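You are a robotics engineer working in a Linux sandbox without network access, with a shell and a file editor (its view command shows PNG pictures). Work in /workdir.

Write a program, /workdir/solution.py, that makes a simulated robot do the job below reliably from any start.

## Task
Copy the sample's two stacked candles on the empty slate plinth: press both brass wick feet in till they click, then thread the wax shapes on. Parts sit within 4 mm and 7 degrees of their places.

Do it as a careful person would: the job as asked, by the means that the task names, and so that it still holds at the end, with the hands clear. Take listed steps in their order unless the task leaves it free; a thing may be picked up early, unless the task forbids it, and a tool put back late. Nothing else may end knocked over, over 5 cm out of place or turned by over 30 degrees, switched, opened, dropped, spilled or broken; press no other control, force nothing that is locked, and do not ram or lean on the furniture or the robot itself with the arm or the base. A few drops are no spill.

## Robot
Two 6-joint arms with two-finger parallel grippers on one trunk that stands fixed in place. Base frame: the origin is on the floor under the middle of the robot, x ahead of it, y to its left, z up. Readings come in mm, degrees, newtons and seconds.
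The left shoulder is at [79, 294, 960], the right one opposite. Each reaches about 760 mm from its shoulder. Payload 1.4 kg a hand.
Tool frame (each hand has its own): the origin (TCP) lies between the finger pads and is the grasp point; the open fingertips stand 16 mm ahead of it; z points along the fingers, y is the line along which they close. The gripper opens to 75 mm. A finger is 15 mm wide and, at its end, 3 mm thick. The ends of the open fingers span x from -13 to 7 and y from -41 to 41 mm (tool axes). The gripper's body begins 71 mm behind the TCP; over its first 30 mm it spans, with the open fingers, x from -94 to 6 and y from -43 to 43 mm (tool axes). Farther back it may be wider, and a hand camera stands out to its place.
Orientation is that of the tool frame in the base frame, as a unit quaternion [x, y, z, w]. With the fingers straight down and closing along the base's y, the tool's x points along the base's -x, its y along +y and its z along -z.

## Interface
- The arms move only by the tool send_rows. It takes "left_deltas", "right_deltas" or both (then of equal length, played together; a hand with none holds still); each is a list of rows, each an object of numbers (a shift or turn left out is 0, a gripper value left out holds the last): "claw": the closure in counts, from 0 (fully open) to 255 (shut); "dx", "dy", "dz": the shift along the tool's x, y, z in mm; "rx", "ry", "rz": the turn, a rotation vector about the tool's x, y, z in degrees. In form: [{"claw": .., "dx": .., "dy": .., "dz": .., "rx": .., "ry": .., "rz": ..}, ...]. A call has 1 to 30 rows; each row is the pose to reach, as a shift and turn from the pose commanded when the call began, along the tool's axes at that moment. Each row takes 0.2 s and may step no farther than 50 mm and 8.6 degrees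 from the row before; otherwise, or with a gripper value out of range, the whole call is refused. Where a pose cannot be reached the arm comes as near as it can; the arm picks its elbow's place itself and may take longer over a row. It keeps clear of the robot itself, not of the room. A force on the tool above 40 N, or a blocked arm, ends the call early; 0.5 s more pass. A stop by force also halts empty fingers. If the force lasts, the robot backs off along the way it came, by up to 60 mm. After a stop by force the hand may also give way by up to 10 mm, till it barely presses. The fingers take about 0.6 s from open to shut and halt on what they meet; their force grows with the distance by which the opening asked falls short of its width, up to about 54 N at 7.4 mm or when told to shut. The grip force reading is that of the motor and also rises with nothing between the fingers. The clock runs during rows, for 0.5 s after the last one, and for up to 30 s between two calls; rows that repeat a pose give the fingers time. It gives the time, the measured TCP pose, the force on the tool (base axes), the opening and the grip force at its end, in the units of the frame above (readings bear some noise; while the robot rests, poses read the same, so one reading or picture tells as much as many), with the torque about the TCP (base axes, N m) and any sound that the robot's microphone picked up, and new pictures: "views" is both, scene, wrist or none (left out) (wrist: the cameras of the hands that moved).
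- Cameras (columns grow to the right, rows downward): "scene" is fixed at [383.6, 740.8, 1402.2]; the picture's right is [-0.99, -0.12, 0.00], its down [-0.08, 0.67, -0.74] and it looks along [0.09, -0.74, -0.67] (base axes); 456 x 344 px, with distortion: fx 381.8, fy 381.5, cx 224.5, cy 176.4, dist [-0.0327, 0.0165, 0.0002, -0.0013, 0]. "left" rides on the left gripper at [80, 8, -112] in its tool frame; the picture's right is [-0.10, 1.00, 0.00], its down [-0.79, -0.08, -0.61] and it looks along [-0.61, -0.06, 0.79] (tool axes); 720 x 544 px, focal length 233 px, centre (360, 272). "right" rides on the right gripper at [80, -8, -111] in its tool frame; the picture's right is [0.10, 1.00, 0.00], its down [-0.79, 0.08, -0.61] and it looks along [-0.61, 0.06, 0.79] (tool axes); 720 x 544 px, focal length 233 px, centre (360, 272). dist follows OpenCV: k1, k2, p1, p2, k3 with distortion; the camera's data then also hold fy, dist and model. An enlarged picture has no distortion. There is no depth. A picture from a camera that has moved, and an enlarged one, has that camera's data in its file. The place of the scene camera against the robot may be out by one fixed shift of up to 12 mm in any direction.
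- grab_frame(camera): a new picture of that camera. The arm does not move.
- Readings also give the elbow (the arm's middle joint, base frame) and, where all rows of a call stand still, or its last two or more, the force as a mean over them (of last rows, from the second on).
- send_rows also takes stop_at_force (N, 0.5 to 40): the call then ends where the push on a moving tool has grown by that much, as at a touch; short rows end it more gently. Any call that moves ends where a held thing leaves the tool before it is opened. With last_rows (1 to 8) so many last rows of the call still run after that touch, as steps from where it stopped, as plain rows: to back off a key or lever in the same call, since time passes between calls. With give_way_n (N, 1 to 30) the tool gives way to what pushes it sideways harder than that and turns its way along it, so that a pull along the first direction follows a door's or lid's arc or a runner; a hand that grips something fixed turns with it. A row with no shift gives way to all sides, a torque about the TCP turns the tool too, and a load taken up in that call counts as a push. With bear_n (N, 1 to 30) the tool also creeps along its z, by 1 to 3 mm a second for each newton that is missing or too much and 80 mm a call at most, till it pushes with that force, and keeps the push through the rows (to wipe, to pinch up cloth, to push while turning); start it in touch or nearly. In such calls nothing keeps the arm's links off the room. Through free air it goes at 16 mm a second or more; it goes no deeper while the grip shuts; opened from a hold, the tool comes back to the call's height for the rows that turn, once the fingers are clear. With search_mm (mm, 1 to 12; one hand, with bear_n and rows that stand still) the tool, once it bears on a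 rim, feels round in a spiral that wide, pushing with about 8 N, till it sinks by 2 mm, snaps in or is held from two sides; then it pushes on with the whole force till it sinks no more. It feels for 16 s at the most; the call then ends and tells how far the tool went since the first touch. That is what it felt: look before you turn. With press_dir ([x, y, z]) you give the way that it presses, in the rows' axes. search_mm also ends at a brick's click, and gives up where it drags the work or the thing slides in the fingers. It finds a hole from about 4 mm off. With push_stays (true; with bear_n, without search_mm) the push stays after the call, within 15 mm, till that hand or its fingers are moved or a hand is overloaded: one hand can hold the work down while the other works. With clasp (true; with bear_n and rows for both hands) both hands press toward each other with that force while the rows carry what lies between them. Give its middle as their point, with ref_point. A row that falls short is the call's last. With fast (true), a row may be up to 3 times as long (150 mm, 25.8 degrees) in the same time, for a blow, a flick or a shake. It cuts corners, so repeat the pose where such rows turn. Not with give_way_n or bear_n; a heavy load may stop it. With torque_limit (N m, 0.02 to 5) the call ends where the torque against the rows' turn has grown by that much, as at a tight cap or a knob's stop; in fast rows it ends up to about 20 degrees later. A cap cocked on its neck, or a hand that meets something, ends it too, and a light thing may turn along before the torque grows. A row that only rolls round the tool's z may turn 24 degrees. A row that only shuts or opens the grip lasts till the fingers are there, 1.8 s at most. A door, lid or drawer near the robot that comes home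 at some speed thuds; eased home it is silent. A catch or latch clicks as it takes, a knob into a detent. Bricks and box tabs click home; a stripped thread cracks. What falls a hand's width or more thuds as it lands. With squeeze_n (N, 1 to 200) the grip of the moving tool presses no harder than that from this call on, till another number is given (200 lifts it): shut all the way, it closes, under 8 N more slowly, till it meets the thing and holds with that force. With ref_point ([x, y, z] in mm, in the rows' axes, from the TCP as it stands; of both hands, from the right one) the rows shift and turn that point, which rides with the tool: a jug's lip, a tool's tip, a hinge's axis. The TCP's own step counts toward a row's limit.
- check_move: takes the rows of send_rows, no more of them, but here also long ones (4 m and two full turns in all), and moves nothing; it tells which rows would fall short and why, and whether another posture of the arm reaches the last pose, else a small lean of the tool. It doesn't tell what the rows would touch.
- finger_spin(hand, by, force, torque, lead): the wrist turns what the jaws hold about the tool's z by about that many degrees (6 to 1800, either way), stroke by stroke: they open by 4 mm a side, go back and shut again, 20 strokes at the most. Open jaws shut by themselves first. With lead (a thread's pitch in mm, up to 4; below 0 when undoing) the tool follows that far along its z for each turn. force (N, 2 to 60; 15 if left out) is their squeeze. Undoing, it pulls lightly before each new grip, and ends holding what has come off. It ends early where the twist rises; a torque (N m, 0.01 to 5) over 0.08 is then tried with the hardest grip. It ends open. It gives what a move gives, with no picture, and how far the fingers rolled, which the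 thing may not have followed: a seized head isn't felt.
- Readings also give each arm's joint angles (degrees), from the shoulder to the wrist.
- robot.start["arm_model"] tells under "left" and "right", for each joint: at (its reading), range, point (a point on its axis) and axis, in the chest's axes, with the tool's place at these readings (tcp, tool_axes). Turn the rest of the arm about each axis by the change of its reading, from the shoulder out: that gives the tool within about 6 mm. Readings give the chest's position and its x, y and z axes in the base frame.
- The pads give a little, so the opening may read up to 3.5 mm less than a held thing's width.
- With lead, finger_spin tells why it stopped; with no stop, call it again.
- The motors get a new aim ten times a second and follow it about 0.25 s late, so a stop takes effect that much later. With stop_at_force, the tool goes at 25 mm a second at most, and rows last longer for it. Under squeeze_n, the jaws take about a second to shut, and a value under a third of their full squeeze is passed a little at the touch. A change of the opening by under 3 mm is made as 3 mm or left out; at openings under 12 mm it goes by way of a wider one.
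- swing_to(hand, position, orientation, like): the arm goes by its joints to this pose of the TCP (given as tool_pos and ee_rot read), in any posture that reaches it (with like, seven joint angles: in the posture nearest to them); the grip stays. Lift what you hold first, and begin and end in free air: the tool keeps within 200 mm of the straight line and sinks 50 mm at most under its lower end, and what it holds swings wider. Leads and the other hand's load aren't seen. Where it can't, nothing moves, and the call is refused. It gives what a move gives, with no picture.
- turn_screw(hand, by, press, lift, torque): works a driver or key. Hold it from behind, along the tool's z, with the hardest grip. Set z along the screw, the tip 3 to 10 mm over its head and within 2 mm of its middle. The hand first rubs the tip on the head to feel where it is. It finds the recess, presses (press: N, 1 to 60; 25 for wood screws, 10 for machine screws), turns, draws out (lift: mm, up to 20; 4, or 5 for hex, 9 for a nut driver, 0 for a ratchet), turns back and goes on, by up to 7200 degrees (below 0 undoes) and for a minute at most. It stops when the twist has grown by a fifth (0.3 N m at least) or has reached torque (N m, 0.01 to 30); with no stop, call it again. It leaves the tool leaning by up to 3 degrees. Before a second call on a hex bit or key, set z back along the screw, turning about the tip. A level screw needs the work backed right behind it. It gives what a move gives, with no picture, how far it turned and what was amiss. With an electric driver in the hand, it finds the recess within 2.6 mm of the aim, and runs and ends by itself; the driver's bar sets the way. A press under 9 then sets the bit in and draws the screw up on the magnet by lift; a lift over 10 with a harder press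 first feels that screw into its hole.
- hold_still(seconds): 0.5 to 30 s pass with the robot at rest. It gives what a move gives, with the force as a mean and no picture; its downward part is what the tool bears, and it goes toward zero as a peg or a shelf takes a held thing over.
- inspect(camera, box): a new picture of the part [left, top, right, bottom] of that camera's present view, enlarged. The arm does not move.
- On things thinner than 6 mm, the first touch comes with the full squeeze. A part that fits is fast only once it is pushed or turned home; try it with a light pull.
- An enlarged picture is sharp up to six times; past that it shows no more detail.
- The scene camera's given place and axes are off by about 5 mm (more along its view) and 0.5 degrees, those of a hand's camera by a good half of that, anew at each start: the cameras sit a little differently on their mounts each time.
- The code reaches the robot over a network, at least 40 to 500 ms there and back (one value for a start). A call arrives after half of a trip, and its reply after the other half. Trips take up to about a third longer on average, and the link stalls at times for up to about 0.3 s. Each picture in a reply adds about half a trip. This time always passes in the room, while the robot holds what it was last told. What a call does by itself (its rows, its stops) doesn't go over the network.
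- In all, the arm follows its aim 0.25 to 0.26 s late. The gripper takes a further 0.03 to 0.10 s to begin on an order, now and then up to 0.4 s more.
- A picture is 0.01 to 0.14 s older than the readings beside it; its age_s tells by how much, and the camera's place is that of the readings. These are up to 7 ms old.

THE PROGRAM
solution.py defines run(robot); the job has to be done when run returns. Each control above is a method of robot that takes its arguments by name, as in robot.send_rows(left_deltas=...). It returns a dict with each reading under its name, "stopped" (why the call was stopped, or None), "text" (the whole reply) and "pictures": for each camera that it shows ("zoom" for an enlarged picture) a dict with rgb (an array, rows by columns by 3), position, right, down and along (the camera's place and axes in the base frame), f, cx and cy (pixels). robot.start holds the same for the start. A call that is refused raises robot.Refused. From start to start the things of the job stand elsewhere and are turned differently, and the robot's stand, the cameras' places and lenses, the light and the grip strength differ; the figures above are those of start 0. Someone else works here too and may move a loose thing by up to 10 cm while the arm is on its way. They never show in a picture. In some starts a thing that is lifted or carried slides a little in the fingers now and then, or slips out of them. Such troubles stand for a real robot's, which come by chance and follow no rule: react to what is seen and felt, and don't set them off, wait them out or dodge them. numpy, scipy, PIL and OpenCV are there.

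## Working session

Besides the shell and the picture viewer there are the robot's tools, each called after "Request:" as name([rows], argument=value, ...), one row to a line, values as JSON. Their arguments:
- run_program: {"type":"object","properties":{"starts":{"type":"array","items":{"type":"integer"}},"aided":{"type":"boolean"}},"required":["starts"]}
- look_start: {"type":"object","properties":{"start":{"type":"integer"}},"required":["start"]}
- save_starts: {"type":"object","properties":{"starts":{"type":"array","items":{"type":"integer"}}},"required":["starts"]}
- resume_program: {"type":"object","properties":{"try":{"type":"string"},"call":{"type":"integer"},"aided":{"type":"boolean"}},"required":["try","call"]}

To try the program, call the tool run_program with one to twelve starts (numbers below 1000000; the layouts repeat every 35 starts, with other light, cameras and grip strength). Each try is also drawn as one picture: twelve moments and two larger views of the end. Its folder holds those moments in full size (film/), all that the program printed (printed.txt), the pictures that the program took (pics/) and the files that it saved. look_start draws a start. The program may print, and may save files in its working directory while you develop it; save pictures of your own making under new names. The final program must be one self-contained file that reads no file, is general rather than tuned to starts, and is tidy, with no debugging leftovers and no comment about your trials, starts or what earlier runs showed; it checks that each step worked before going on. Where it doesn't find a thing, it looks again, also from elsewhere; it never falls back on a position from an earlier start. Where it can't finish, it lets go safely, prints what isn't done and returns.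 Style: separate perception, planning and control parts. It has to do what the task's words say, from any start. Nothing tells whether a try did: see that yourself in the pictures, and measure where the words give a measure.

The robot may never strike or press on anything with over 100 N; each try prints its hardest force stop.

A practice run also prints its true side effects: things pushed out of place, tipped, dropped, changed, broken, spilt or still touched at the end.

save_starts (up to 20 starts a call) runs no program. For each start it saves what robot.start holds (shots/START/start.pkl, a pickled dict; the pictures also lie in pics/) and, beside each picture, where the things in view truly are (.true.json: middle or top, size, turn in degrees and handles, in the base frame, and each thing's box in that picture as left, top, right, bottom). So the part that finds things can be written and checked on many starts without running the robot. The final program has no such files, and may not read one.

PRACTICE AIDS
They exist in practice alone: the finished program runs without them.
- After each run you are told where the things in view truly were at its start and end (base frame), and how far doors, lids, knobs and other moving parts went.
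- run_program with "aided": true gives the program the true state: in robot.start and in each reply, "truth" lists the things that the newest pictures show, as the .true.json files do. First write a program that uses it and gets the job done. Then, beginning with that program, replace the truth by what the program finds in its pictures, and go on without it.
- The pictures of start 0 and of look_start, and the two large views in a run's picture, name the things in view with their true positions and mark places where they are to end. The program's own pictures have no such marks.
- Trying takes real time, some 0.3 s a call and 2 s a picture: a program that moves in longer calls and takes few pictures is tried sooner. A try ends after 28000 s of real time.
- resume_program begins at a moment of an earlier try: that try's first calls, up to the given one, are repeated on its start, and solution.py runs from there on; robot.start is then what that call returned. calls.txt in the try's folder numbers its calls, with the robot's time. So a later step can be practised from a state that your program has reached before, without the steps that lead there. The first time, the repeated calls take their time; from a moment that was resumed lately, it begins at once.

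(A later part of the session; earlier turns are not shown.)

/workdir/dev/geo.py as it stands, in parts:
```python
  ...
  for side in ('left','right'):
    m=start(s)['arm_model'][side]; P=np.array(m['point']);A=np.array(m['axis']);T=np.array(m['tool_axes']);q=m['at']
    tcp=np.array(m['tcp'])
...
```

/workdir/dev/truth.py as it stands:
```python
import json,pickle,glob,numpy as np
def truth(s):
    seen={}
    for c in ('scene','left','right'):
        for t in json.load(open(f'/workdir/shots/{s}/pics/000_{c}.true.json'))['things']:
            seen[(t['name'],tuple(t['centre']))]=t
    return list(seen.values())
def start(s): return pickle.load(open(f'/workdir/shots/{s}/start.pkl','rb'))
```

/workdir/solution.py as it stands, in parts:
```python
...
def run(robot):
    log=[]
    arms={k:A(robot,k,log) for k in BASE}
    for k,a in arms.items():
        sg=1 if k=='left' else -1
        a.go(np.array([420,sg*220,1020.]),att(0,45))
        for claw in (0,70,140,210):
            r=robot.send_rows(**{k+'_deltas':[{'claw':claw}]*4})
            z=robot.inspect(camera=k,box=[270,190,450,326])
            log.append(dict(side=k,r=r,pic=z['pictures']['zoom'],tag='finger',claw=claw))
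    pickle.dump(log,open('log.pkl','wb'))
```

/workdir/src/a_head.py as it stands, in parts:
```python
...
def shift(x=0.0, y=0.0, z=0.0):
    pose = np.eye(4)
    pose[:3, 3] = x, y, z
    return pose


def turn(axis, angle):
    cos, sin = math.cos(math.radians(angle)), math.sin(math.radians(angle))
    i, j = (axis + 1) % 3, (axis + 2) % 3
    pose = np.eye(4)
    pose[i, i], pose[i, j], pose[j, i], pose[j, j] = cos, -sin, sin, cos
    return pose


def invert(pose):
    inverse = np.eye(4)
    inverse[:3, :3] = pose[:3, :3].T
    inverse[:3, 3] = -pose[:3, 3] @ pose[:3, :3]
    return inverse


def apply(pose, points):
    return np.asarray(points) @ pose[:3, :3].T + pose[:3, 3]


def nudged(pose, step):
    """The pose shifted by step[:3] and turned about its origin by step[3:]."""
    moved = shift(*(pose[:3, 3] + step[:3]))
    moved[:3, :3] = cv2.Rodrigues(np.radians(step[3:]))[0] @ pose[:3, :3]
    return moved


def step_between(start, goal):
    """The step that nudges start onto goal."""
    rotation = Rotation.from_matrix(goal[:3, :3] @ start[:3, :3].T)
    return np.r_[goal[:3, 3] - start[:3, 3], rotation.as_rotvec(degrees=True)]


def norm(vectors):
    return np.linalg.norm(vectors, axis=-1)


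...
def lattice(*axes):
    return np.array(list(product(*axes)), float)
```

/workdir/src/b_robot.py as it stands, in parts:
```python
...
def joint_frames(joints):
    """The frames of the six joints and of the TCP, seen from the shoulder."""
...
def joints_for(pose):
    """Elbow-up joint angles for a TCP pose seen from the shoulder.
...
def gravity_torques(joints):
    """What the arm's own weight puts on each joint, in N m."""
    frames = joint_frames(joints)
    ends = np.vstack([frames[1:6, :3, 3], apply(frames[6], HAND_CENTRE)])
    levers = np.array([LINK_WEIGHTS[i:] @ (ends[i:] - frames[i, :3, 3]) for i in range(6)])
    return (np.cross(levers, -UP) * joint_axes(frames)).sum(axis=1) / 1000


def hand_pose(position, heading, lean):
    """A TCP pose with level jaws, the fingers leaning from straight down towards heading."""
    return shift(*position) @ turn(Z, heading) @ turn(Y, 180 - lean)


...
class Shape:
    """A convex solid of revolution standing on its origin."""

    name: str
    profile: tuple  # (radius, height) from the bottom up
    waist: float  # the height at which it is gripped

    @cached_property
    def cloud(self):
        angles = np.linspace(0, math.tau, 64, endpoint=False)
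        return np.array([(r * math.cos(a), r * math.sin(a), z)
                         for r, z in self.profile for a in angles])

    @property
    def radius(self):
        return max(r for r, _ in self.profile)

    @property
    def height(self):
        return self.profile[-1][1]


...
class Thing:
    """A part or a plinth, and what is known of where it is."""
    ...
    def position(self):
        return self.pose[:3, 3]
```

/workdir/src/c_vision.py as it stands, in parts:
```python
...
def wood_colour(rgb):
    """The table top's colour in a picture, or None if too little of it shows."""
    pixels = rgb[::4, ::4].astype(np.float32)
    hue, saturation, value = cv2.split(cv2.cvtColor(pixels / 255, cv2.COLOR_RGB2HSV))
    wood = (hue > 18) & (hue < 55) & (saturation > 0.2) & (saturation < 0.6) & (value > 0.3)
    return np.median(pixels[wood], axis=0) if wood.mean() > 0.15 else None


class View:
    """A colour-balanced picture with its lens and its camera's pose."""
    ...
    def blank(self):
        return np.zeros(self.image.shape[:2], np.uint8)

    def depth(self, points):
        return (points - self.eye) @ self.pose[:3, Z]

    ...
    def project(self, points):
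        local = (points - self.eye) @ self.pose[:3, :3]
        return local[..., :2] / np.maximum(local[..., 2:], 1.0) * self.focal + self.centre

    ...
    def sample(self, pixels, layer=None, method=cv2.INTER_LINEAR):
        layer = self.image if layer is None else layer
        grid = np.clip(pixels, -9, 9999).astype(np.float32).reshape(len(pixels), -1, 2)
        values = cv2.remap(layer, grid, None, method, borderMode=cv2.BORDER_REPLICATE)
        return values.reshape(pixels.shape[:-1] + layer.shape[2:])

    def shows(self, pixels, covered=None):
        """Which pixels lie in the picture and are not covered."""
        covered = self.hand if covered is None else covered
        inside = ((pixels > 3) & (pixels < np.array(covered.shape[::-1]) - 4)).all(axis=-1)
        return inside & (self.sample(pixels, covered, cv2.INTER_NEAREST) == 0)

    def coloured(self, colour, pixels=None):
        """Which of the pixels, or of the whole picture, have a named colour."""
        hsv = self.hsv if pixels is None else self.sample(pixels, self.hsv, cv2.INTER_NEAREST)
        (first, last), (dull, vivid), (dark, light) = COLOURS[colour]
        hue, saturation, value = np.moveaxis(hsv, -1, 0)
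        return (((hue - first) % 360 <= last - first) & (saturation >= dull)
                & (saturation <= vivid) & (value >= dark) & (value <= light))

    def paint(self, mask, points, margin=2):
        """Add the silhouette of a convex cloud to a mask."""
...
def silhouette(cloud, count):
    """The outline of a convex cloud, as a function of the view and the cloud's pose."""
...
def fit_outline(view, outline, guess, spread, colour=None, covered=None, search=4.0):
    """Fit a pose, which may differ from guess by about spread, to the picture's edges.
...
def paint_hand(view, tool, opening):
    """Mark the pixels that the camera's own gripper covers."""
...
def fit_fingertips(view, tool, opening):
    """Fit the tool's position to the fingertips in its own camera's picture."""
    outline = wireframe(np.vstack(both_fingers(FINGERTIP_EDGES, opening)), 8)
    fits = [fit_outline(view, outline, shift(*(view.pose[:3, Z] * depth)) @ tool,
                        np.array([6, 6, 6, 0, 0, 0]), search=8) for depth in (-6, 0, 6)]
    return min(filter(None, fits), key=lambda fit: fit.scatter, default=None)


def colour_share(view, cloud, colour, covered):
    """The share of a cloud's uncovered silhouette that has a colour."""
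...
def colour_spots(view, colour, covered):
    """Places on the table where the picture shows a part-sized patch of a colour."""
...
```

```bash
cd /workdir/src && cat > d_filter.py <<'E'
# ======================================================================================
# Perception: the arms' errors and the places of things, estimated together
# ======================================================================================

# An arm's errors: joint zeros, joint sag per N m, its stand, its camera's mount, and a
# slack that changes from pose to pose. Each row gives the usual values, then their spread.
ZEROS, SAG, STAND, MOUNT, SLACK = (slice(i, i + 6) for i in range(0, 30, 6))
USUAL_ERRORS, ERROR_SPREAD = np.hstack([
    [(0, 0, 0, 0, 0, 0), (1, 1, 1, 2.5, 2.5, 3)],
    [(0, 0.04, 0.08, 0.2, 0.45, 0), (0.001, 0.04, 0.08, 0.15, 0.2, 0.001)],
    [(0, 0, 0, 0, 0, 0), (7, 7, 10, 0.5, 1, 0.001)],
    [(0, 0, 0, 0, 0, 0), (3, 3, 3, 0.3, 0.3, 0.3)],
    [(0, 0, 0, 0, 0, 0), (0.7, 0.7, 0.5, 0.08, 0.08, 0.08)],
])
SLACK_TRAVEL = 100.0  # the hand's travel over which its slack is forgotten
UNKNOWN_PLACE = (40, 40, 20)


@dataclass
class Shot:
    """A hand camera's picture with the readings that go with it."""

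    side: str
    joints: np.ndarray
    opening: float
    picture: dict


class Estimate:
    """A Kalman filter over each arm's errors and each thing's x, y and heading."""

    def __init__(self, mounts):
        self.mounts = mounts
        self.slots, self.mean, self.covariance = {}, np.zeros(0), np.zeros((0, 0))
        self.last_eye = {side: np.zeros(3) for side in mounts}
        for side in mounts:
            self.reset(side, USUAL_ERRORS, ERROR_SPREAD)

    def __getitem__(self, key):
        return self.mean[self.slots[key]]

    def reset(self, key, values, spread, part=slice(None)):
        """Replace all that is known of some values."""
        if key not in self.slots:
            self.slots[key] = len(self.mean) + np.arange(len(values))
            self.mean = np.pad(self.mean, (0, len(values)))
            self.covariance = np.pad(self.covariance, (0, len(values)))
        slots = self.slots[key][part]
        self.mean[slots] = values
        self.covariance[slots, :] = self.covariance[:, slots] = 0
        self.covariance[slots, slots] = np.square(spread)

    def loosen(self, key, spread):
        """Allow for a change of some values."""
        self.covariance[self.slots[key], self.slots[key]] += np.square(spread)

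    def place(self, thing, pose, spread=UNKNOWN_PLACE):
        heading = math.degrees(math.atan2(pose[Y, X], pose[X, X]))
        self.reset(thing, (*pose[:2, 3], heading), spread)
        thing.pose, thing.state = self.pose_of(thing), "standing"

    def pose_of(self, thing):
        x, y, heading = self[thing]
        return shift(x, y, TABLE) @ turn(Z, heading)

    def tool_pose(self, side, joints, errors=None):
        """Where the TCP truly is when the joints read so."""
        errors = self[side] if errors is None else errors
        true_joints = joints + errors[ZEROS] + errors[SAG] * gravity_torques(joints)
        stand = nudged(SHOULDER[side], errors[STAND])
        return nudged(stand @ joint_frames(true_joints)[-1], errors[SLACK])

    def joints_at(self, side, pose):
        """What the joints read when the TCP truly is at a pose."""
        errors = self[side]
        stand = nudged(SHOULDER[side], errors[STAND])
        joints = joints_for(invert(stand) @ nudged(pose, -errors[SLACK])) - errors[ZEROS]
        return joints - errors[SAG] * gravity_torques(joints)

    def camera_pose(self, side, tool, errors=None):
        errors = self[side] if errors is None else errors
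        return tool @ nudged(np.eye(4), errors[MOUNT]) @ self.mounts[side]

    def shot_pose(self, shot, errors=None):
        return self.camera_pose(shot.side, self.tool_pose(shot.side, shot.joints, errors), errors)

    def begin(self, shot):
        """Forget as much of the arm's slack as its travel since the last shot calls for."""
        eye = self.shot_pose(shot)[:3, 3]
        travel = norm(eye - self.last_eye[shot.side])
        self.last_eye[shot.side] = eye
        kept = math.exp(-math.sqrt((travel + 0.02) / SLACK_TRAVEL))
        slots = self.slots[shot.side][SLACK]
        self.mean[slots] *= kept
        self.covariance[slots, :] *= kept
        self.covariance[:, slots] *= kept
        self.covariance[slots, slots] += (1 - kept**2) * ERROR_SPREAD[SLACK]**2

    def update(self, shot, view, fits):
        """Take in the fitted outlines of one shot. A thing that does not agree has moved."""
        prior, suspects = self.mean, set(fits)
        while fits:
            information = np.linalg.inv(self.covariance)
            self.mean = prior
            for _ in range(3):
                rows = self._linearise(shot, view, fits)
                jacobian, errors = (np.concatenate(part) for part in zip(*rows.values()))
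                total = information + jacobian.T @ jacobian
                change = np.linalg.solve(
                    total, jacobian.T @ errors + information @ (prior - self.mean))
                self.mean = self.mean + change
            strain = {thing: self._strain(*rows[thing], change, information, prior, thing)
                      for thing in suspects}
            worst = max(strain, key=strain.get, default=None)
            if worst is None or strain[worst] < 40:
                self.covariance = np.linalg.inv(total)
                break
            suspects.remove(worst)
            self.loosen(worst, (5, 5, 3))
        view.pose = self.shot_pose(shot)

    def _strain(self, jacobian, errors, change, information, prior, thing):
        """How hard a thing's outline pulls against the rest, as a chi square."""
        slots = self.slots[thing]
        own = jacobian[:, slots]
        pull = own.T @ (errors - jacobian @ change)
        give = np.linalg.inv(own.T @ own + 0.01 * np.eye(3))
        return pull @ (give + np.linalg.inv(information[np.ix_(slots, slots)])) @ pull

    def _linearise(self, shot, view, fits):
        """For each thing, the whitened Jacobian and errors of its edge points."""
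        view.pose, arm_errors = self.shot_pose(shot), self[shot.side]
        camera_steps = np.array([step_between(view.pose, self.shot_pose(shot, arm_errors + e))
                                 for e in 0.01 * np.eye(len(arm_errors))]).T / 0.01
        rows = {}
        for thing, fit in fits.items():
            pose = self.pose_of(thing)
            points = apply(pose, fit.points)
            slopes, scale = view.slopes(points, fit.normals), view.scale(pose[:3, 3])
            jacobian = np.zeros((len(points), len(self.mean)))
            by_camera = -np.hstack([slopes, np.radians(np.cross(points - view.eye, slopes))])
            jacobian[:, self.slots[shot.side]] = by_camera @ camera_steps
            jacobian[:, self.slots[thing][:2]] = slopes[:, :2]
            if thing.shape is None:
                spin = np.radians(np.cross(points - pose[:3, 3], slopes)[:, Z])
                jacobian[:, self.slots[thing][2]] = spin
            errors = ((fit.pixels - view.project(points)) * fit.normals).sum(axis=1)
            # Light and blur bias a whole outline alike: by a shift, a swell and a stretch.
            u, v = fit.normals.T
            bias = np.c_[u, v, 1.5 * np.ones_like(u), u * u - v * v, 2 * u * v]
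            bias *= 0.15 + 0.1 * scale
            root = np.linalg.cholesky(0.4**2 * np.eye(len(points)) + bias @ bias.T)
            rows[thing] = [solve_triangular(root, part, lower=True) for part in (jacobian, errors)]
        return rows


E
cat > e_scene.py <<'E'
# ======================================================================================
# Perception: the scene
# ======================================================================================

CELL = 5.0
GRID = np.stack(np.meshgrid(np.arange(120, 1000, CELL), np.arange(-800, 800, CELL), [TABLE],
                            indexing="ij"), axis=-1)[:, :, 0]
ON_TABLE = np.array([8, 8, 1.0, 0.3, 0.3, 0])  # how a standing part may differ from a guess
PLINTH_ON_TABLE = np.array([8, 8, 1.5, 0.4, 0.4, 4])
UNCALIBRATED = np.array([30, 30, 30, 4, 4, 0])
PLAIN_COLOURS = ("teal", "green", "pink", "purple", "blue", "orange")


def outline_of(thing):
    return silhouette(thing.cloud, 56 if thing.shape else 140)


def look_alikes(colour):
    """The shapes that come in a colour, or in one that is hard to tell from it."""
    if colour in ("yellow", "brass"):
        return [DISC, FOOT]
    return [shape for other, shape in WAX_SHAPES if other == colour]


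def recognise(view, colour, spot, covered, spread):
    """The shape that stands at a patch of colour and its fit, or None twice."""
    fits = [(fit_outline(view, silhouette(shape.cloud, 56), shift(*spot, TABLE), spread,
                         colour, covered, search=8), shape) for shape in look_alikes(colour)]
    if not all(fit for fit, _ in fits):
        return None, None
    (best, shape), *rivals = sorted(fits, key=lambda pair: pair[0].scatter)
    sure = (best.seen > 0.7 and best.support > 0.72
            and all(best.scatter < 0.75 * rival.scatter for rival, _ in rivals)
            and colour_share(view, apply(best.pose, shape.cloud), colour, covered) > 0.4)
    return (shape, best) if sure else (None, None)


def stands_free(view, shape, pose):
    """Whether bare wood shows nearly all round a part."""
    middle = shape.cloud.mean(axis=0)
    halo, _ = silhouette(middle + 1.45 * (shape.cloud - middle), 40)(view, pose)
    return view.coloured("wood", view.project(apply(pose, halo))).mean() > 0.85


def find_plinths(view, covered):
    """Fits of the plinths that show outside the covered pixels."""
    foot, top = (view.project(GRID + UP * height) for height in (2, PLINTH_SIZE[Z]))
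    known = view.shows(foot, covered) & view.shows(top, covered) & (view.depth(GRID) > 30)
    slate = view.coloured("slate", foot) & view.coloured("slate", top)
    wood = view.coloured("wood", foot) | view.coloured("wood", top)
    evidence = (slate.astype(np.float32) - wood) * known
    cells = lattice(range(-26, 27), range(-26, 27), (0,)).reshape(53, 53, 3) * CELL
    headings, scores = range(0, 180, 4), []
    for heading in headings:
        beyond = (abs(apply(turn(Z, -heading), cells)) - PLINTH_SIZE / 2)[..., :2].max(axis=2)
        inner, rim = beyond < 0, (beyond > 2) & (beyond < 16)
        scores.append(cv2.filter2D(evidence, -1, inner / inner.sum() - rim / rim.sum()))
    scores = np.array(scores)
    while scores.max() > 0.9:
        index, *cell = np.unravel_index(scores.argmax(), scores.shape)
        guess = shift(*GRID[tuple(cell)]) @ turn(Z, headings[index])
        scores[:, norm(GRID - guess[:3, 3]) < 100] = 0
        fit = fit_outline(view, silhouette(PLINTH_CLOUD, 140), guess, PLINTH_ON_TABLE,
                          "slate", covered, search=8)
        if fit and fit.seen > 0.75 and fit.support > 0.6:
            yield fit


def bears_candles(view, pose):
    """Whether wax shows over a plinth's sockets; None if they are out of sight."""
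    pixels = view.project(apply(pose, lattice(SOCKETS, (-12, 0, 12), (22, 26, 30))))
    if not view.shows(pixels).all():
        return None
    bare = view.coloured("slate", pixels).mean()
    return None if 0.2 < bare < 0.7 else bare <= 0.2


def plate_evidence(view, pose, covered):
    """Above zero if a plinth's name plate is on its -y side, below if on the other."""
    facing = np.sign(apply(invert(pose), view.eye)[Y])
    side, heights = (facing * PLINTH_SIZE[Y] / 2,), (7, 10, 13)
    middle = view.project(apply(pose, lattice(range(-30, 31, 5), side, heights)))
    ends = view.project(apply(pose, lattice((-70, -55, 55, 70), side, heights)))
    clear = view.shows(np.vstack([middle, ends]), covered).mean() > 0.9
    outside = abs(apply(invert(pose), view.eye)[Y]) - PLINTH_SIZE[Y] / 2
    width = 12 * view.scale(pose[:3, 3]) * outside / norm(view.eye - pose[:3, 3])
    if not clear or width < 3 or view.coloured("slate", ends).mean() < 0.7:
        return 0.0
    return facing * np.clip(4 * (view.coloured("slate", middle).mean() - 0.6), -1, 1)


class Scene:
    """What stands where, kept up to date from the hand cameras' shots."""

    def __init__(self, mounts):
        self.estimate = Estimate(mounts)
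        self.wax = [Thing(f"{colour} {shape.name}", colour, shape) for colour, shape in WAX_SHAPES]
        self.wicks = [Thing("footed wick", "brass", FOOT) for _ in SOCKETS]
        self.plinth, self.sample = Thing("empty plinth", "slate"), Thing("sample", "slate")
        self.things = [self.sample, self.plinth, *self.wax, *self.wicks]
        self.wood = {side: 230 * WOOD for side in mounts}
        self.bare = np.zeros(GRID.shape[:2], bool)  # where the table top has been seen

    def known(self, *states):
        return [t for t in self.things if t.pose is not None and t.state in states]

    def view(self, shot):
        """The shot as a view from where its camera is thought to be."""
        wood = wood_colour(shot.picture["rgb"]) if shot.picture["f"] < 400 else None
        if wood is not None:
            self.wood[shot.side] = wood
        view = View(shot.picture, self.wood[shot.side], self.estimate.shot_pose(shot))
        paint_hand(view, self.estimate.tool_pose(shot.side, shot.joints), shot.opening)
        return view

    def cover(self, view, thing=None):
        """The pixels in which something may hide a thing, or that anything known fills."""
        clouds = [apply(other.pose, other.cloud)
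                  for other in self.known("standing", "held", "mounted") if other is not thing]
        if self.sample.pose is not None:
            column = DISC.cloud[::4] * (1.03, 1.03, WICK_HEIGHT / DISC.height)
            clouds += [apply(self.sample.pose @ shift(x, 0, SOCKET_FLOOR), column) for x in SOCKETS]
        far = norm((apply(thing.pose, thing.cloud) - view.eye)[:, :2]).max() if thing else np.inf
        mask = view.hand.copy()
        for cloud in clouds:
            if norm((cloud - view.eye)[:, :2]).min() < far:
                view.paint(mask, cloud)
        return mask

    def calibrate_mount(self, shot):
        """Find where the camera sits on its hand from a shot of the fingertips."""
        tool = self.estimate.tool_pose(shot.side, shot.joints)
        view = self.view(shot)
        view.hand = view.blank()
        fit = fit_fingertips(view, tool, shot.opening)
        if not fit or fit.support < 0.85:
            return False
        offset = self.estimate[shot.side][MOUNT][:3] - (invert(tool) @ fit.pose)[:3, 3]
        self.estimate.reset(shot.side, offset, 0.05, slice(MOUNT.start, MOUNT.start + 3))
        return True

    def calibrate_arms(self, shots):
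        """Get a first estimate of the arms' errors from parts that colour alone tells apart."""
        for shot in shots:
            self.estimate.begin(shot)
            view, fits = self.view(shot), {}
            for part in (part for part in self.wax if part.colour in PLAIN_COLOURS):
                for spot in colour_spots(view, part.colour, view.hand):
                    shape, fit = recognise(view, part.colour, spot, view.hand, UNCALIBRATED)
                    if shape and stands_free(view, shape, fit.pose):
                        fits[part] = fit
                        if part.pose is None or norm(spot - part.position[:2]) > 100:
                            self.estimate.place(part, fit.pose)
            self._update(shot, view, fits)

    def observe(self, shot):
        """Bring the scene up to date with a shot. Gives its view and the things seen in it."""
        self.estimate.begin(shot)
        view, fits = self.view(shot), {}
        for thing in self.known("standing"):
            self._track(view, thing, fits)
        self._find_plinths(view, fits)
        self._find_parts(view, fits)
        self._update(shot, view, fits)
        pixels = view.project(GRID)
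        steep = norm(GRID - view.eye) < 2.5 * (view.eye[Z] - TABLE)
        self.bare |= steep & (view.depth(GRID) > 30) & view.shows(pixels) & view.coloured(
            "wood", pixels)
        return view, fits

    def _update(self, shot, view, fits):
        self.estimate.update(shot, view, fits)
        for thing in self.known("standing"):
            thing.pose = self.estimate.pose_of(thing)

    def _track(self, view, thing, fits):
        """Look for a thing where it was; it is missing if that place shows well without it."""
        placed = apply(thing.pose, thing.cloud)
        if not view.shows(view.project(placed)).any():
            return
        covered = self.cover(view, thing)
        spread = ON_TABLE if thing.shape else PLINTH_ON_TABLE
        fit = fit_outline(view, outline_of(thing), thing.pose, spread, thing.colour, covered)
        if not fit:
            return
        share = colour_share(view, apply(fit.pose, thing.cloud), thing.colour, covered)
        if fit.support > 0.68 and share > 0.15 and fit.seen > (0.5 if thing.shape else 0.25):
            fits[thing] = fit
        elif fit.seen > 0.6 and (fit.support < 0.45 or share < 0.05):
            thing.state = "missing"

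    def _find_plinths(self, view, fits):
        wanted = {self.plinth, self.sample} - set(self.known("standing"))
        for fit in find_plinths(view, self.cover(view)) if wanted else ():
            thing = {True: self.sample, False: self.plinth}.get(bears_candles(view, fit.pose))
            if thing in wanted:
                if thing.pose is not None and thing.pose[:3, X] @ fit.pose[:3, X] < 0:
                    fit.pose, fit.points = fit.pose @ turn(Z, 180), fit.points * (-1, -1, 1)
                self.estimate.place(thing, fit.pose)
                fits[thing] = fit

    def _find_parts(self, view, fits):
        """Look for loose parts in the patches of colour that nothing known accounts for."""
        covered = self.cover(view)
        wanted = [part for part in self.wax if part not in fits]
        wanted += [wick for wick in self.wicks if wick not in self.known("standing")]
        for part in (part for part in wanted if part.state in ("standing", "missing")):
            for spot in colour_spots(view, part.colour, covered):
                shape, fit = recognise(view, part.colour, spot, covered, ON_TABLE)
                if shape is part.shape:
                    self.estimate.place(part, fit.pose)
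                    view.paint(covered, apply(part.pose, part.cloud))
                    fits[part] = fit
                    break


E
cd ../dev && cat > build.sh <<'E'
#!/bin/bash
# usage: build.sh extra files appended
cd /workdir; cat src/[a-z]_*.py > solution.py; for f in "$@"; do cat dev/$f >> solution.py; done; cp solution.py dev/sol.py; python3 -m py_compile solution.py
E
chmod +x build.sh; ./build.sh; cat > t1.py <<'E'
import pickle,sys,time
from sol import *
from truth import truth,start
np.set_printoptions(precision=2,suppress=True,linewidth=200)
def pose(p,R): T=shift(*p);T[:3,:3]=R;return T
def cam(p):
    return pose(p['position'],Rotation.from_matrix(np.c_[p['right'],p['down'],p['along']]).as_matrix())
for s in (32,0,8):
    d=start(s);mounts={k:invert(pose(np.add(d['arm_model'][k]['tcp'],d['chest position']),Rotation.from_matrix(np.array(d['arm_model'][k]['tool_axes']).T).as_matrix()))@cam(d['pictures'][k]) for k in SIDES}
    log=[e for e in pickle.load(open(f'../runs/005_start{s}/log.pkl','rb')) if 'side' in e and 'pic' in e]
    shots=[Shot(e['side'],joints_for(invert(SHOULDER[e['side']])@cam(e['pic'])@invert(mounts[e['side']])),75,e['pic']) for e in log]
    sc=Scene(mounts);t=time.time()
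    for k in (0,22):
        for sh in shots[k:k+5]:
            if sc.calibrate_mount(sh): print(sc.estimate[sh.side][MOUNT][:3],end='')
        print()
    sc.calibrate_arms(shots[:6]+shots[22:28]);print(time.time()-t)
    for sh in shots[:6]+shots[22:28]+shots[6:14]+shots[28:36]:
        p=sc.estimate.shot_pose(sh);v,f=sc.observe(sh)
        if s==32: print(len(f),step_between(p,v.pose),[x.name for x in sc.things if x.state!='standing' or x.pose is None])
    print(time.time()-t);T=truth(s)
    for x in sc.things:
        if x.pose is None: print(x.name,'NOT FOUND');continue
        b=min(T,key=lambda t:norm(np.array(t['centre'][:2])-x.position[:2]));print(x.name,'' if x.name==b['name'].replace(' wax','') else b['name'],x.state[0],x.position[:2]-b['centre'][:2],end='; ')
    print()
E
python3 t1.py
```

```text
[-2.7  -1.06 -4.09][-2.68 -1.07 -4.11][-2.71 -1.06 -4.06][-2.66 -1.07 -4.04][-2.73 -1.08 -4.04]
[-0.11  0.83 -2.58][-0.08  0.82 -2.6 ][-0.05  0.84 -2.54][-0.06  0.84 -2.6 ][-0.09  0.84 -2.62]
2.3977701663970947
8 [0.45 0.58 0.96 0.04 0.03 0.18] ['sample', 'yellow disc', 'cream rosette', 'cream saucer', 'footed wick']
9 [-0.42 -0.42 -1.17 -0.06  0.04 -0.14] ['yellow disc', 'footed wick']
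9 [-1.31  1.1   0.24  0.02 -0.1   0.26] ['yellow disc', 'footed wick']
7 [-0.34 -0.75 -0.38 -0.08 -0.1  -0.13] ['yellow disc', 'footed wick']
12 [-1.93  0.19 -0.42 -0.07 -0.08 -0.02] ['yellow disc']
10 [ 1.53 -0.47  0.01  0.2   0.01 -0.05] []
8 [-0.2  -0.37 -0.07 -0.11  0.12 -0.25] []
10 [ 0.96 -0.58  0.22  0.19  0.07  0.08] []
10 [-0.58  0.59 -0.14 -0.13 -0.03 -0.03] []
14 [-0.17 -0.39  0.57  0.12  0.08  0.28] []
10 [ 0.1  -0.34 -0.06 -0.07 -0.09 -0.01] []
5 [ 0.62  0.42  0.08  0.07  0.03 -0.18] []
12 [-0.54  0.11 -0.1  -0.03  0.06  0.26] []
9 [-0.25 -0.66 -0.12  0.02 -0.   -0.2 ] []
10 [-0.72  1.96 -0.25 -0.03 -0.03  0.26] []
7 [-0.09 -1.22  0.07 -0.06 -0.01 -0.21] []
6 [ 0.95  0.65 -0.16 -0.02 -0.1   0.16] []
11 [-0.77 -0.64  0.22  0.04  0.04 -0.05] []
11 [-0.67 -0.46 -0.26  0.09  0.01 -0.23] []
13 [ 0.06  0.2   0.07 -0.09 -0.02  0.02] []
6 [-0.77  0.39  0.04  0.03  0.01  0.13] []
13 [-0.61 -1.17 -0.53 -0.11 -0.02 -0.26] []
13 [ 1.98  0.91 -0.39  0.32  0.04  0.24] ['cream rosette']
11 [-1.17 -1.25 -0.11 -0.03 -0.   -0.1 ] ['cream rosette']
9 [-0.28  0.94  0.17  0.07  0.   -0.13] ['cream rosette']
3 [-0.88  0.81 -0.03  0.08  0.14  0.16] ['cream rosette']
8 [ 0.36 -0.86  0.22 -0.02  0.02  0.1 ] ['cream rosette']
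13 [ 0.66 -1.36 -0.25  0.12 -0.03 -0.1 ] ['cream rosette']
11.460649967193604
sample blue wax cone s [149.89 -38.6 ]; empty plinth empty slate plinth s [1.35 8.75]; red disc  s [0.77 6.52]; yellow disc  s [-3.74 10.03]; teal disc  s [-6.4  10.82]; cream rosette  m [-2.02  7.4 ]; pink rosette  s [2.64 5.14]; purple rosette  s [5.01 8.35]; green saucer  s [2.26 9.49]; cream saucer  s [-2.38 10.89]; orange ball  s [4.74 5.52]; red ball  s [5.48 6.  ]; blue cone  s [ 0.45 12.08]; footed wick  s [ 3.32 10.18]; footed wick  s [-1.41  6.87]; 
[-1.99 -2.29  4.09][-1.98 -2.29  4.19][-1.99 -2.28  4.09][-1.96 -2.31  4.17][-2.03 -2.31  4.14]
[-4.38 -3.64  0.29][-4.37 -3.65  0.2 ][-4.31 -3.59  0.05][-4.38 -3.63  0.24][-4.4  -3.63  0.25]
2.4956443309783936
12.773171663284302
sample footed wick s [ 124.59 -142.85]; empty plinth empty slate plinth s [ 1.12 -2.13]; red disc  s [-1.52 -4.54]; yellow disc  s [ 2.94 -0.93]; teal disc  s [ 0.54 -1.85]; cream rosette  s [ 1.75 -0.8 ]; pink rosette  s [-0.75 -1.91]; purple rosette  s [ 0.46 -3.6 ]; green saucer  s [-1.88 -3.41]; cream saucer  s [ 8.22 15.84]; orange ball  s [ 0.25 -4.12]; red ball  s [-1.13 -3.76]; blue cone  s [ 2.98 -1.37]; footed wick  s [ 1.69 -4.27]; footed wick  s [ 2.76 -2.81]; 
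[1.97 1.48 1.95][1.95 1.47 2.01][1.97 1.48 1.98][1.99 1.47 2.03][1.96 1.47 1.99]
[-1.45 -4.99  5.35][-1.43 -5.02  5.28][-1.4  -4.98  5.4 ][-1.42 -4.99  5.38][-1.44 -5.    5.34]
2.3536152839660645
12.604668617248535
sample blue wax cone s [123.27  62.87]; empty plinth empty slate plinth s [-5.78  1.89]; red disc  s [-7.96 -0.06]; yellow disc  s [-4.67  2.11]; teal disc  s [-4.99  0.62]; cream rosette  s [-4.49  3.09]; pink rosette  s [-6.01  1.34]; purple rosette  s [-6.06  0.99]; green saucer  s [-6.97 -0.08]; cream saucer  s [-3.21  2.83]; orange ball  s [-6.3   0.66]; red ball  s [-6.01 -0.02]; blue cone  s [-3.47  0.81]; footed wick  s [-5.82  0.43]; footed wick  s [-3.29  1.85]; 
```

```bash
cd /workdir && ls -R src dev | head -50 && cat src/a_head.py src/b_robot.py
```

```text
dev:
a.png
b.png
ba.py
ba0.pkl
ba32.pkl
ba8.pkl
build.sh
cal0.pkl
cal32.pkl
cal8.pkl
calib.py
col.py
errm.py
errm2.py
errm3.py
fing.py
geo.py
kin.py
m0.png
m1.png
m2.png
mont.py
obj0.pkl
obj32.pkl
obj8.pkl
old_base.py
reach.py
shelf.py
sol.py
t1.py
trk.py
truth.py
vis0.py

src:
a_head.py
b_robot.py
c_vision.py
d_filter.py
e_scene.py
"""Copy the sample's two stacked candles onto the empty slate plinth.

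The hand cameras find the parts by colour and outline. One Kalman filter keeps the
map of the table together with the errors of both arms, so that poses can be
planned and reached as they truly are. Lengths are in mm, angles in degrees.

Sections: geometry, the robot, the parts, perception, planning, control, the job.
"""

import math
from dataclasses import dataclass, field
from functools import cached_property
from itertools import product

import cv2
import numpy as np
from scipy.linalg import solve_triangular
from scipy.ndimage import gaussian_filter1d, maximum_filter1d
from scipy.spatial.transform import Rotation


class Setback(Exception):
    """A step did not work, but may be tried again."""


class Unfinished(Exception):
    """The job cannot be finished."""


# ======================================================================================
# Geometry: poses are 4 x 4 matrices
# ======================================================================================

X, Y, Z = 0, 1, 2
UP = np.array([0.0, 0.0, 1.0])


def shift(x=0.0, y=0.0, z=0.0):
    pose = np.eye(4)
    pose[:3, 3] = x, y, z
    return pose


def turn(axis, angle):
    cos, sin = math.cos(math.radians(angle)), math.sin(math.radians(angle))
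    i, j = (axis + 1) % 3, (axis + 2) % 3
    pose = np.eye(4)
    pose[i, i], pose[i, j], pose[j, i], pose[j, j] = cos, -sin, sin, cos
    return pose


def invert(pose):
    inverse = np.eye(4)
    inverse[:3, :3] = pose[:3, :3].T
    inverse[:3, 3] = -pose[:3, 3] @ pose[:3, :3]
    return inverse


def apply(pose, points):
    return np.asarray(points) @ pose[:3, :3].T + pose[:3, 3]


def nudged(pose, step):
    """The pose shifted by step[:3] and turned about its origin by step[3:]."""
    moved = shift(*(pose[:3, 3] + step[:3]))
    moved[:3, :3] = cv2.Rodrigues(np.radians(step[3:]))[0] @ pose[:3, :3]
    return moved


def step_between(start, goal):
    """The step that nudges start onto goal."""
    rotation = Rotation.from_matrix(goal[:3, :3] @ start[:3, :3].T)
    return np.r_[goal[:3, 3] - start[:3, 3], rotation.as_rotvec(degrees=True)]


def norm(vectors):
    return np.linalg.norm(vectors, axis=-1)


def unit(vectors):
    return vectors / np.maximum(norm(vectors), 1e-9)[..., None]


def lean_of(pose):
    """The angle between the pose's z axis and the vertical."""
    return math.degrees(math.acos(np.clip(pose[Z, Z], -1, 1)))


def lattice(*axes):
    return np.array(list(product(*axes)), float)


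# ======================================================================================
# The robot
# ======================================================================================

SIDES = {"left": 1, "right": -1}
SHOULDER = {side: shift(60, 300 * sign, 960) for side, sign in SIDES.items()}
SHOULDER_OFFSET, UPPER_ARM, FOREARM, WRIST_LINK = 20.0, 264.0, 252.25, 74.0
FOREARM_BEND = 13.76
WRIST_TO_TCP = shift(44.0, 0.0, 166.3)
JOINT_AXES = (Z, Y, Y, Y, X, Z)
JOINT_RANGE = np.array([[-140, 140], [-88, 118], [14, 175], [-88, 88], [-88, 88], [-118, 118]])
LINK_WEIGHTS = np.array([0.0, 11.8, 9.3, 3.9, 0.0, 7.8])  # N, lumped at each link's end
HAND_CENTRE = np.array([-44.0, 0.0, -100.0])
FULL_OPENING = 75.0

# Straight edges of a fingertip in tool axes, y counted from its pad.
FINGERTIP_EDGES = np.array([
    [(6.0, 3.1, 12.2), (6.3, 7.2, -13.0)],
    [(6.0, -0.1, 13.2), (6.0, 3.1, 13.2)],
    [(6.0, -0.1, 13.2), (-5.7, -0.1, 13.2)],
    [(-5.7, -0.1, 13.2), (-26.8, 0.3, -10.8)],
])


def joint_frames(joints):
    """The frames of the six joints and of the TCP, seen from the shoulder."""
    links = (
        np.eye(4),
        shift(x=SHOULDER_OFFSET),
        shift(z=UPPER_ARM) @ turn(Y, -FOREARM_BEND),
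        shift(z=FOREARM) @ turn(Y, FOREARM_BEND),
        shift(z=WRIST_LINK),
        np.eye(4),
    )
    frames = [np.eye(4)]
    for link, axis, angle in zip(links, JOINT_AXES, joints):
        frames.append(frames[-1] @ link @ turn(axis, angle))
    return np.array(frames[1:] + [frames[-1] @ WRIST_TO_TCP])


def joints_for(pose):
    """Elbow-up joint angles for a TCP pose seen from the shoulder.

    Beyond the arm's reach the elbow comes out straight, at the end of its range.
    """
    x, y, z = pose[:3, 3] - pose[:3, :3] @ WRIST_TO_TCP[:3, 3]
    heading = math.atan2(y, x)
    hand = turn(Z, -math.degrees(heading)) @ pose
    pitch = math.atan2(hand[X, Z], hand[Z, Z]) % math.tau
    out = math.hypot(x, y) - SHOULDER_OFFSET - WRIST_LINK * math.sin(pitch)
    up = z - WRIST_LINK * math.cos(pitch)
    cosine = (out**2 + up**2 - UPPER_ARM**2 - FOREARM**2) / (2 * UPPER_ARM * FOREARM)
    bend = math.acos(max(-1.0, min(1.0, cosine)))
    shoulder = math.atan2(out, up) - math.atan2(
        FOREARM * math.sin(bend), UPPER_ARM + FOREARM * math.cos(bend))
    elbow = bend + math.radians(FOREARM_BEND)
    yaw = -math.asin(max(-1.0, min(1.0, hand[Y, Z])))
    roll = math.atan2(hand[Y, X], hand[Y, Y])
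    return np.degrees([heading, shoulder, elbow, pitch - shoulder - elbow, yaw, roll])


def joint_axes(frames):
    return frames[np.arange(6), :3, JOINT_AXES]


def gravity_torques(joints):
    """What the arm's own weight puts on each joint, in N m."""
    frames = joint_frames(joints)
    ends = np.vstack([frames[1:6, :3, 3], apply(frames[6], HAND_CENTRE)])
    levers = np.array([LINK_WEIGHTS[i:] @ (ends[i:] - frames[i, :3, 3]) for i in range(6)])
    return (np.cross(levers, -UP) * joint_axes(frames)).sum(axis=1) / 1000


def hand_pose(position, heading, lean):
    """A TCP pose with level jaws, the fingers leaning from straight down towards heading."""
    return shift(*position) @ turn(Z, heading) @ turn(Y, 180 - lean)


# ======================================================================================
# The parts
# ======================================================================================

TABLE = 740.0
PLINTH_SIZE = np.array([200.0, 96.0, 20.0])
SOCKETS = (-48.0, 48.0)  # along the plinth, whose name plate faces its -y
SOCKET_FLOOR = 15.0
WICK_HEIGHT, WICK_RADIUS = 142.0, 1.5


@dataclass(frozen=True)
class Shape:
    """A convex solid of revolution standing on its origin."""

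    name: str
    profile: tuple  # (radius, height) from the bottom up
    waist: float  # the height at which it is gripped

    @cached_property
    def cloud(self):
        angles = np.linspace(0, math.tau, 64, endpoint=False)
        return np.array([(r * math.cos(a), r * math.sin(a), z)
                         for r, z in self.profile for a in angles])

    @property
    def radius(self):
        return max(r for r, _ in self.profile)

    @property
    def height(self):
        return self.profile[-1][1]


DISC = Shape("disc", ((25.8, 0), (27, 1.2), (27, 14.8), (25.8, 16)), 8)
ROSETTE = Shape("rosette", ((22, 0), (23.2, 1.2), (23.2, 16.8), (22, 18)), 9)
SAUCER = Shape("saucer", ((10, 0), (25, 7), (25, 15), (10, 22)), 11)
BALL = Shape("ball", tuple((math.sqrt(19**2 - (z - 15)**2), z) for z in range(0, 31, 2)), 15)
CONE = Shape("cone", ((16, 0), (17, 1), (17, 9), (6, 26)), 5)
FOOT = Shape("wick foot", ((21, 0), (22, 1), (22, 13), (21, 14)), 10)
PLINTH_CLOUD = lattice((-0.5, 0.5), (-0.5, 0.5), (0, 1)) * PLINTH_SIZE

WAX_SHAPES = (
    ("red", DISC), ("yellow", DISC), ("teal", DISC),
    ("cream", ROSETTE), ("pink", ROSETTE), ("purple", ROSETTE),
    ("green", SAUCER), ("cream", SAUCER),
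    ("orange", BALL), ("red", BALL), ("blue", CONE),
)

# Hue, saturation and value ranges in a picture balanced so that the table top is WOOD.
WOOD = np.array([0.75, 0.62, 0.45], np.float32)
COLOURS = {
    "red": ((-10, 13), (0.47, 1), (0.2, 2)),
    "pink": ((-25, 8), (0.18, 0.43), (0.4, 2)),
    "orange": ((15, 28), (0.54, 1), (0.3, 2)),
    "yellow": ((36, 56), (0.54, 1), (0.35, 2)),
    "brass": ((30, 56), (0.52, 1), (0.2, 2)),
    "green": ((80, 140), (0.2, 1), (0.15, 2)),
    "teal": ((150, 195), (0.26, 1), (0.15, 2)),
    "blue": ((205, 235), (0.26, 1), (0.2, 2)),
    "purple": ((260, 312), (0.23, 1), (0.18, 2)),
    "cream": ((28, 65), (0.08, 0.28), (0.62, 2)),
    "slate": ((0, 360), (0, 0.18), (0.08, 0.55)),
    "wood": ((26, 39), (0.22, 0.51), (0.35, 1.2)),
}


@dataclass(eq=False)
class Thing:
    """A part or a plinth, and what is known of where it is."""

    name: str
    colour: str
    shape: Shape = None  # a plinth has none
    pose: np.ndarray = None  # None until it is found
    state: str = "standing"  # or "missing", "held", "mounted"

    @property
    def cloud(self):
        return self.shape.cloud if self.shape else PLINTH_CLOUD

    @property
    def position(self):
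        return self.pose[:3, 3]
```

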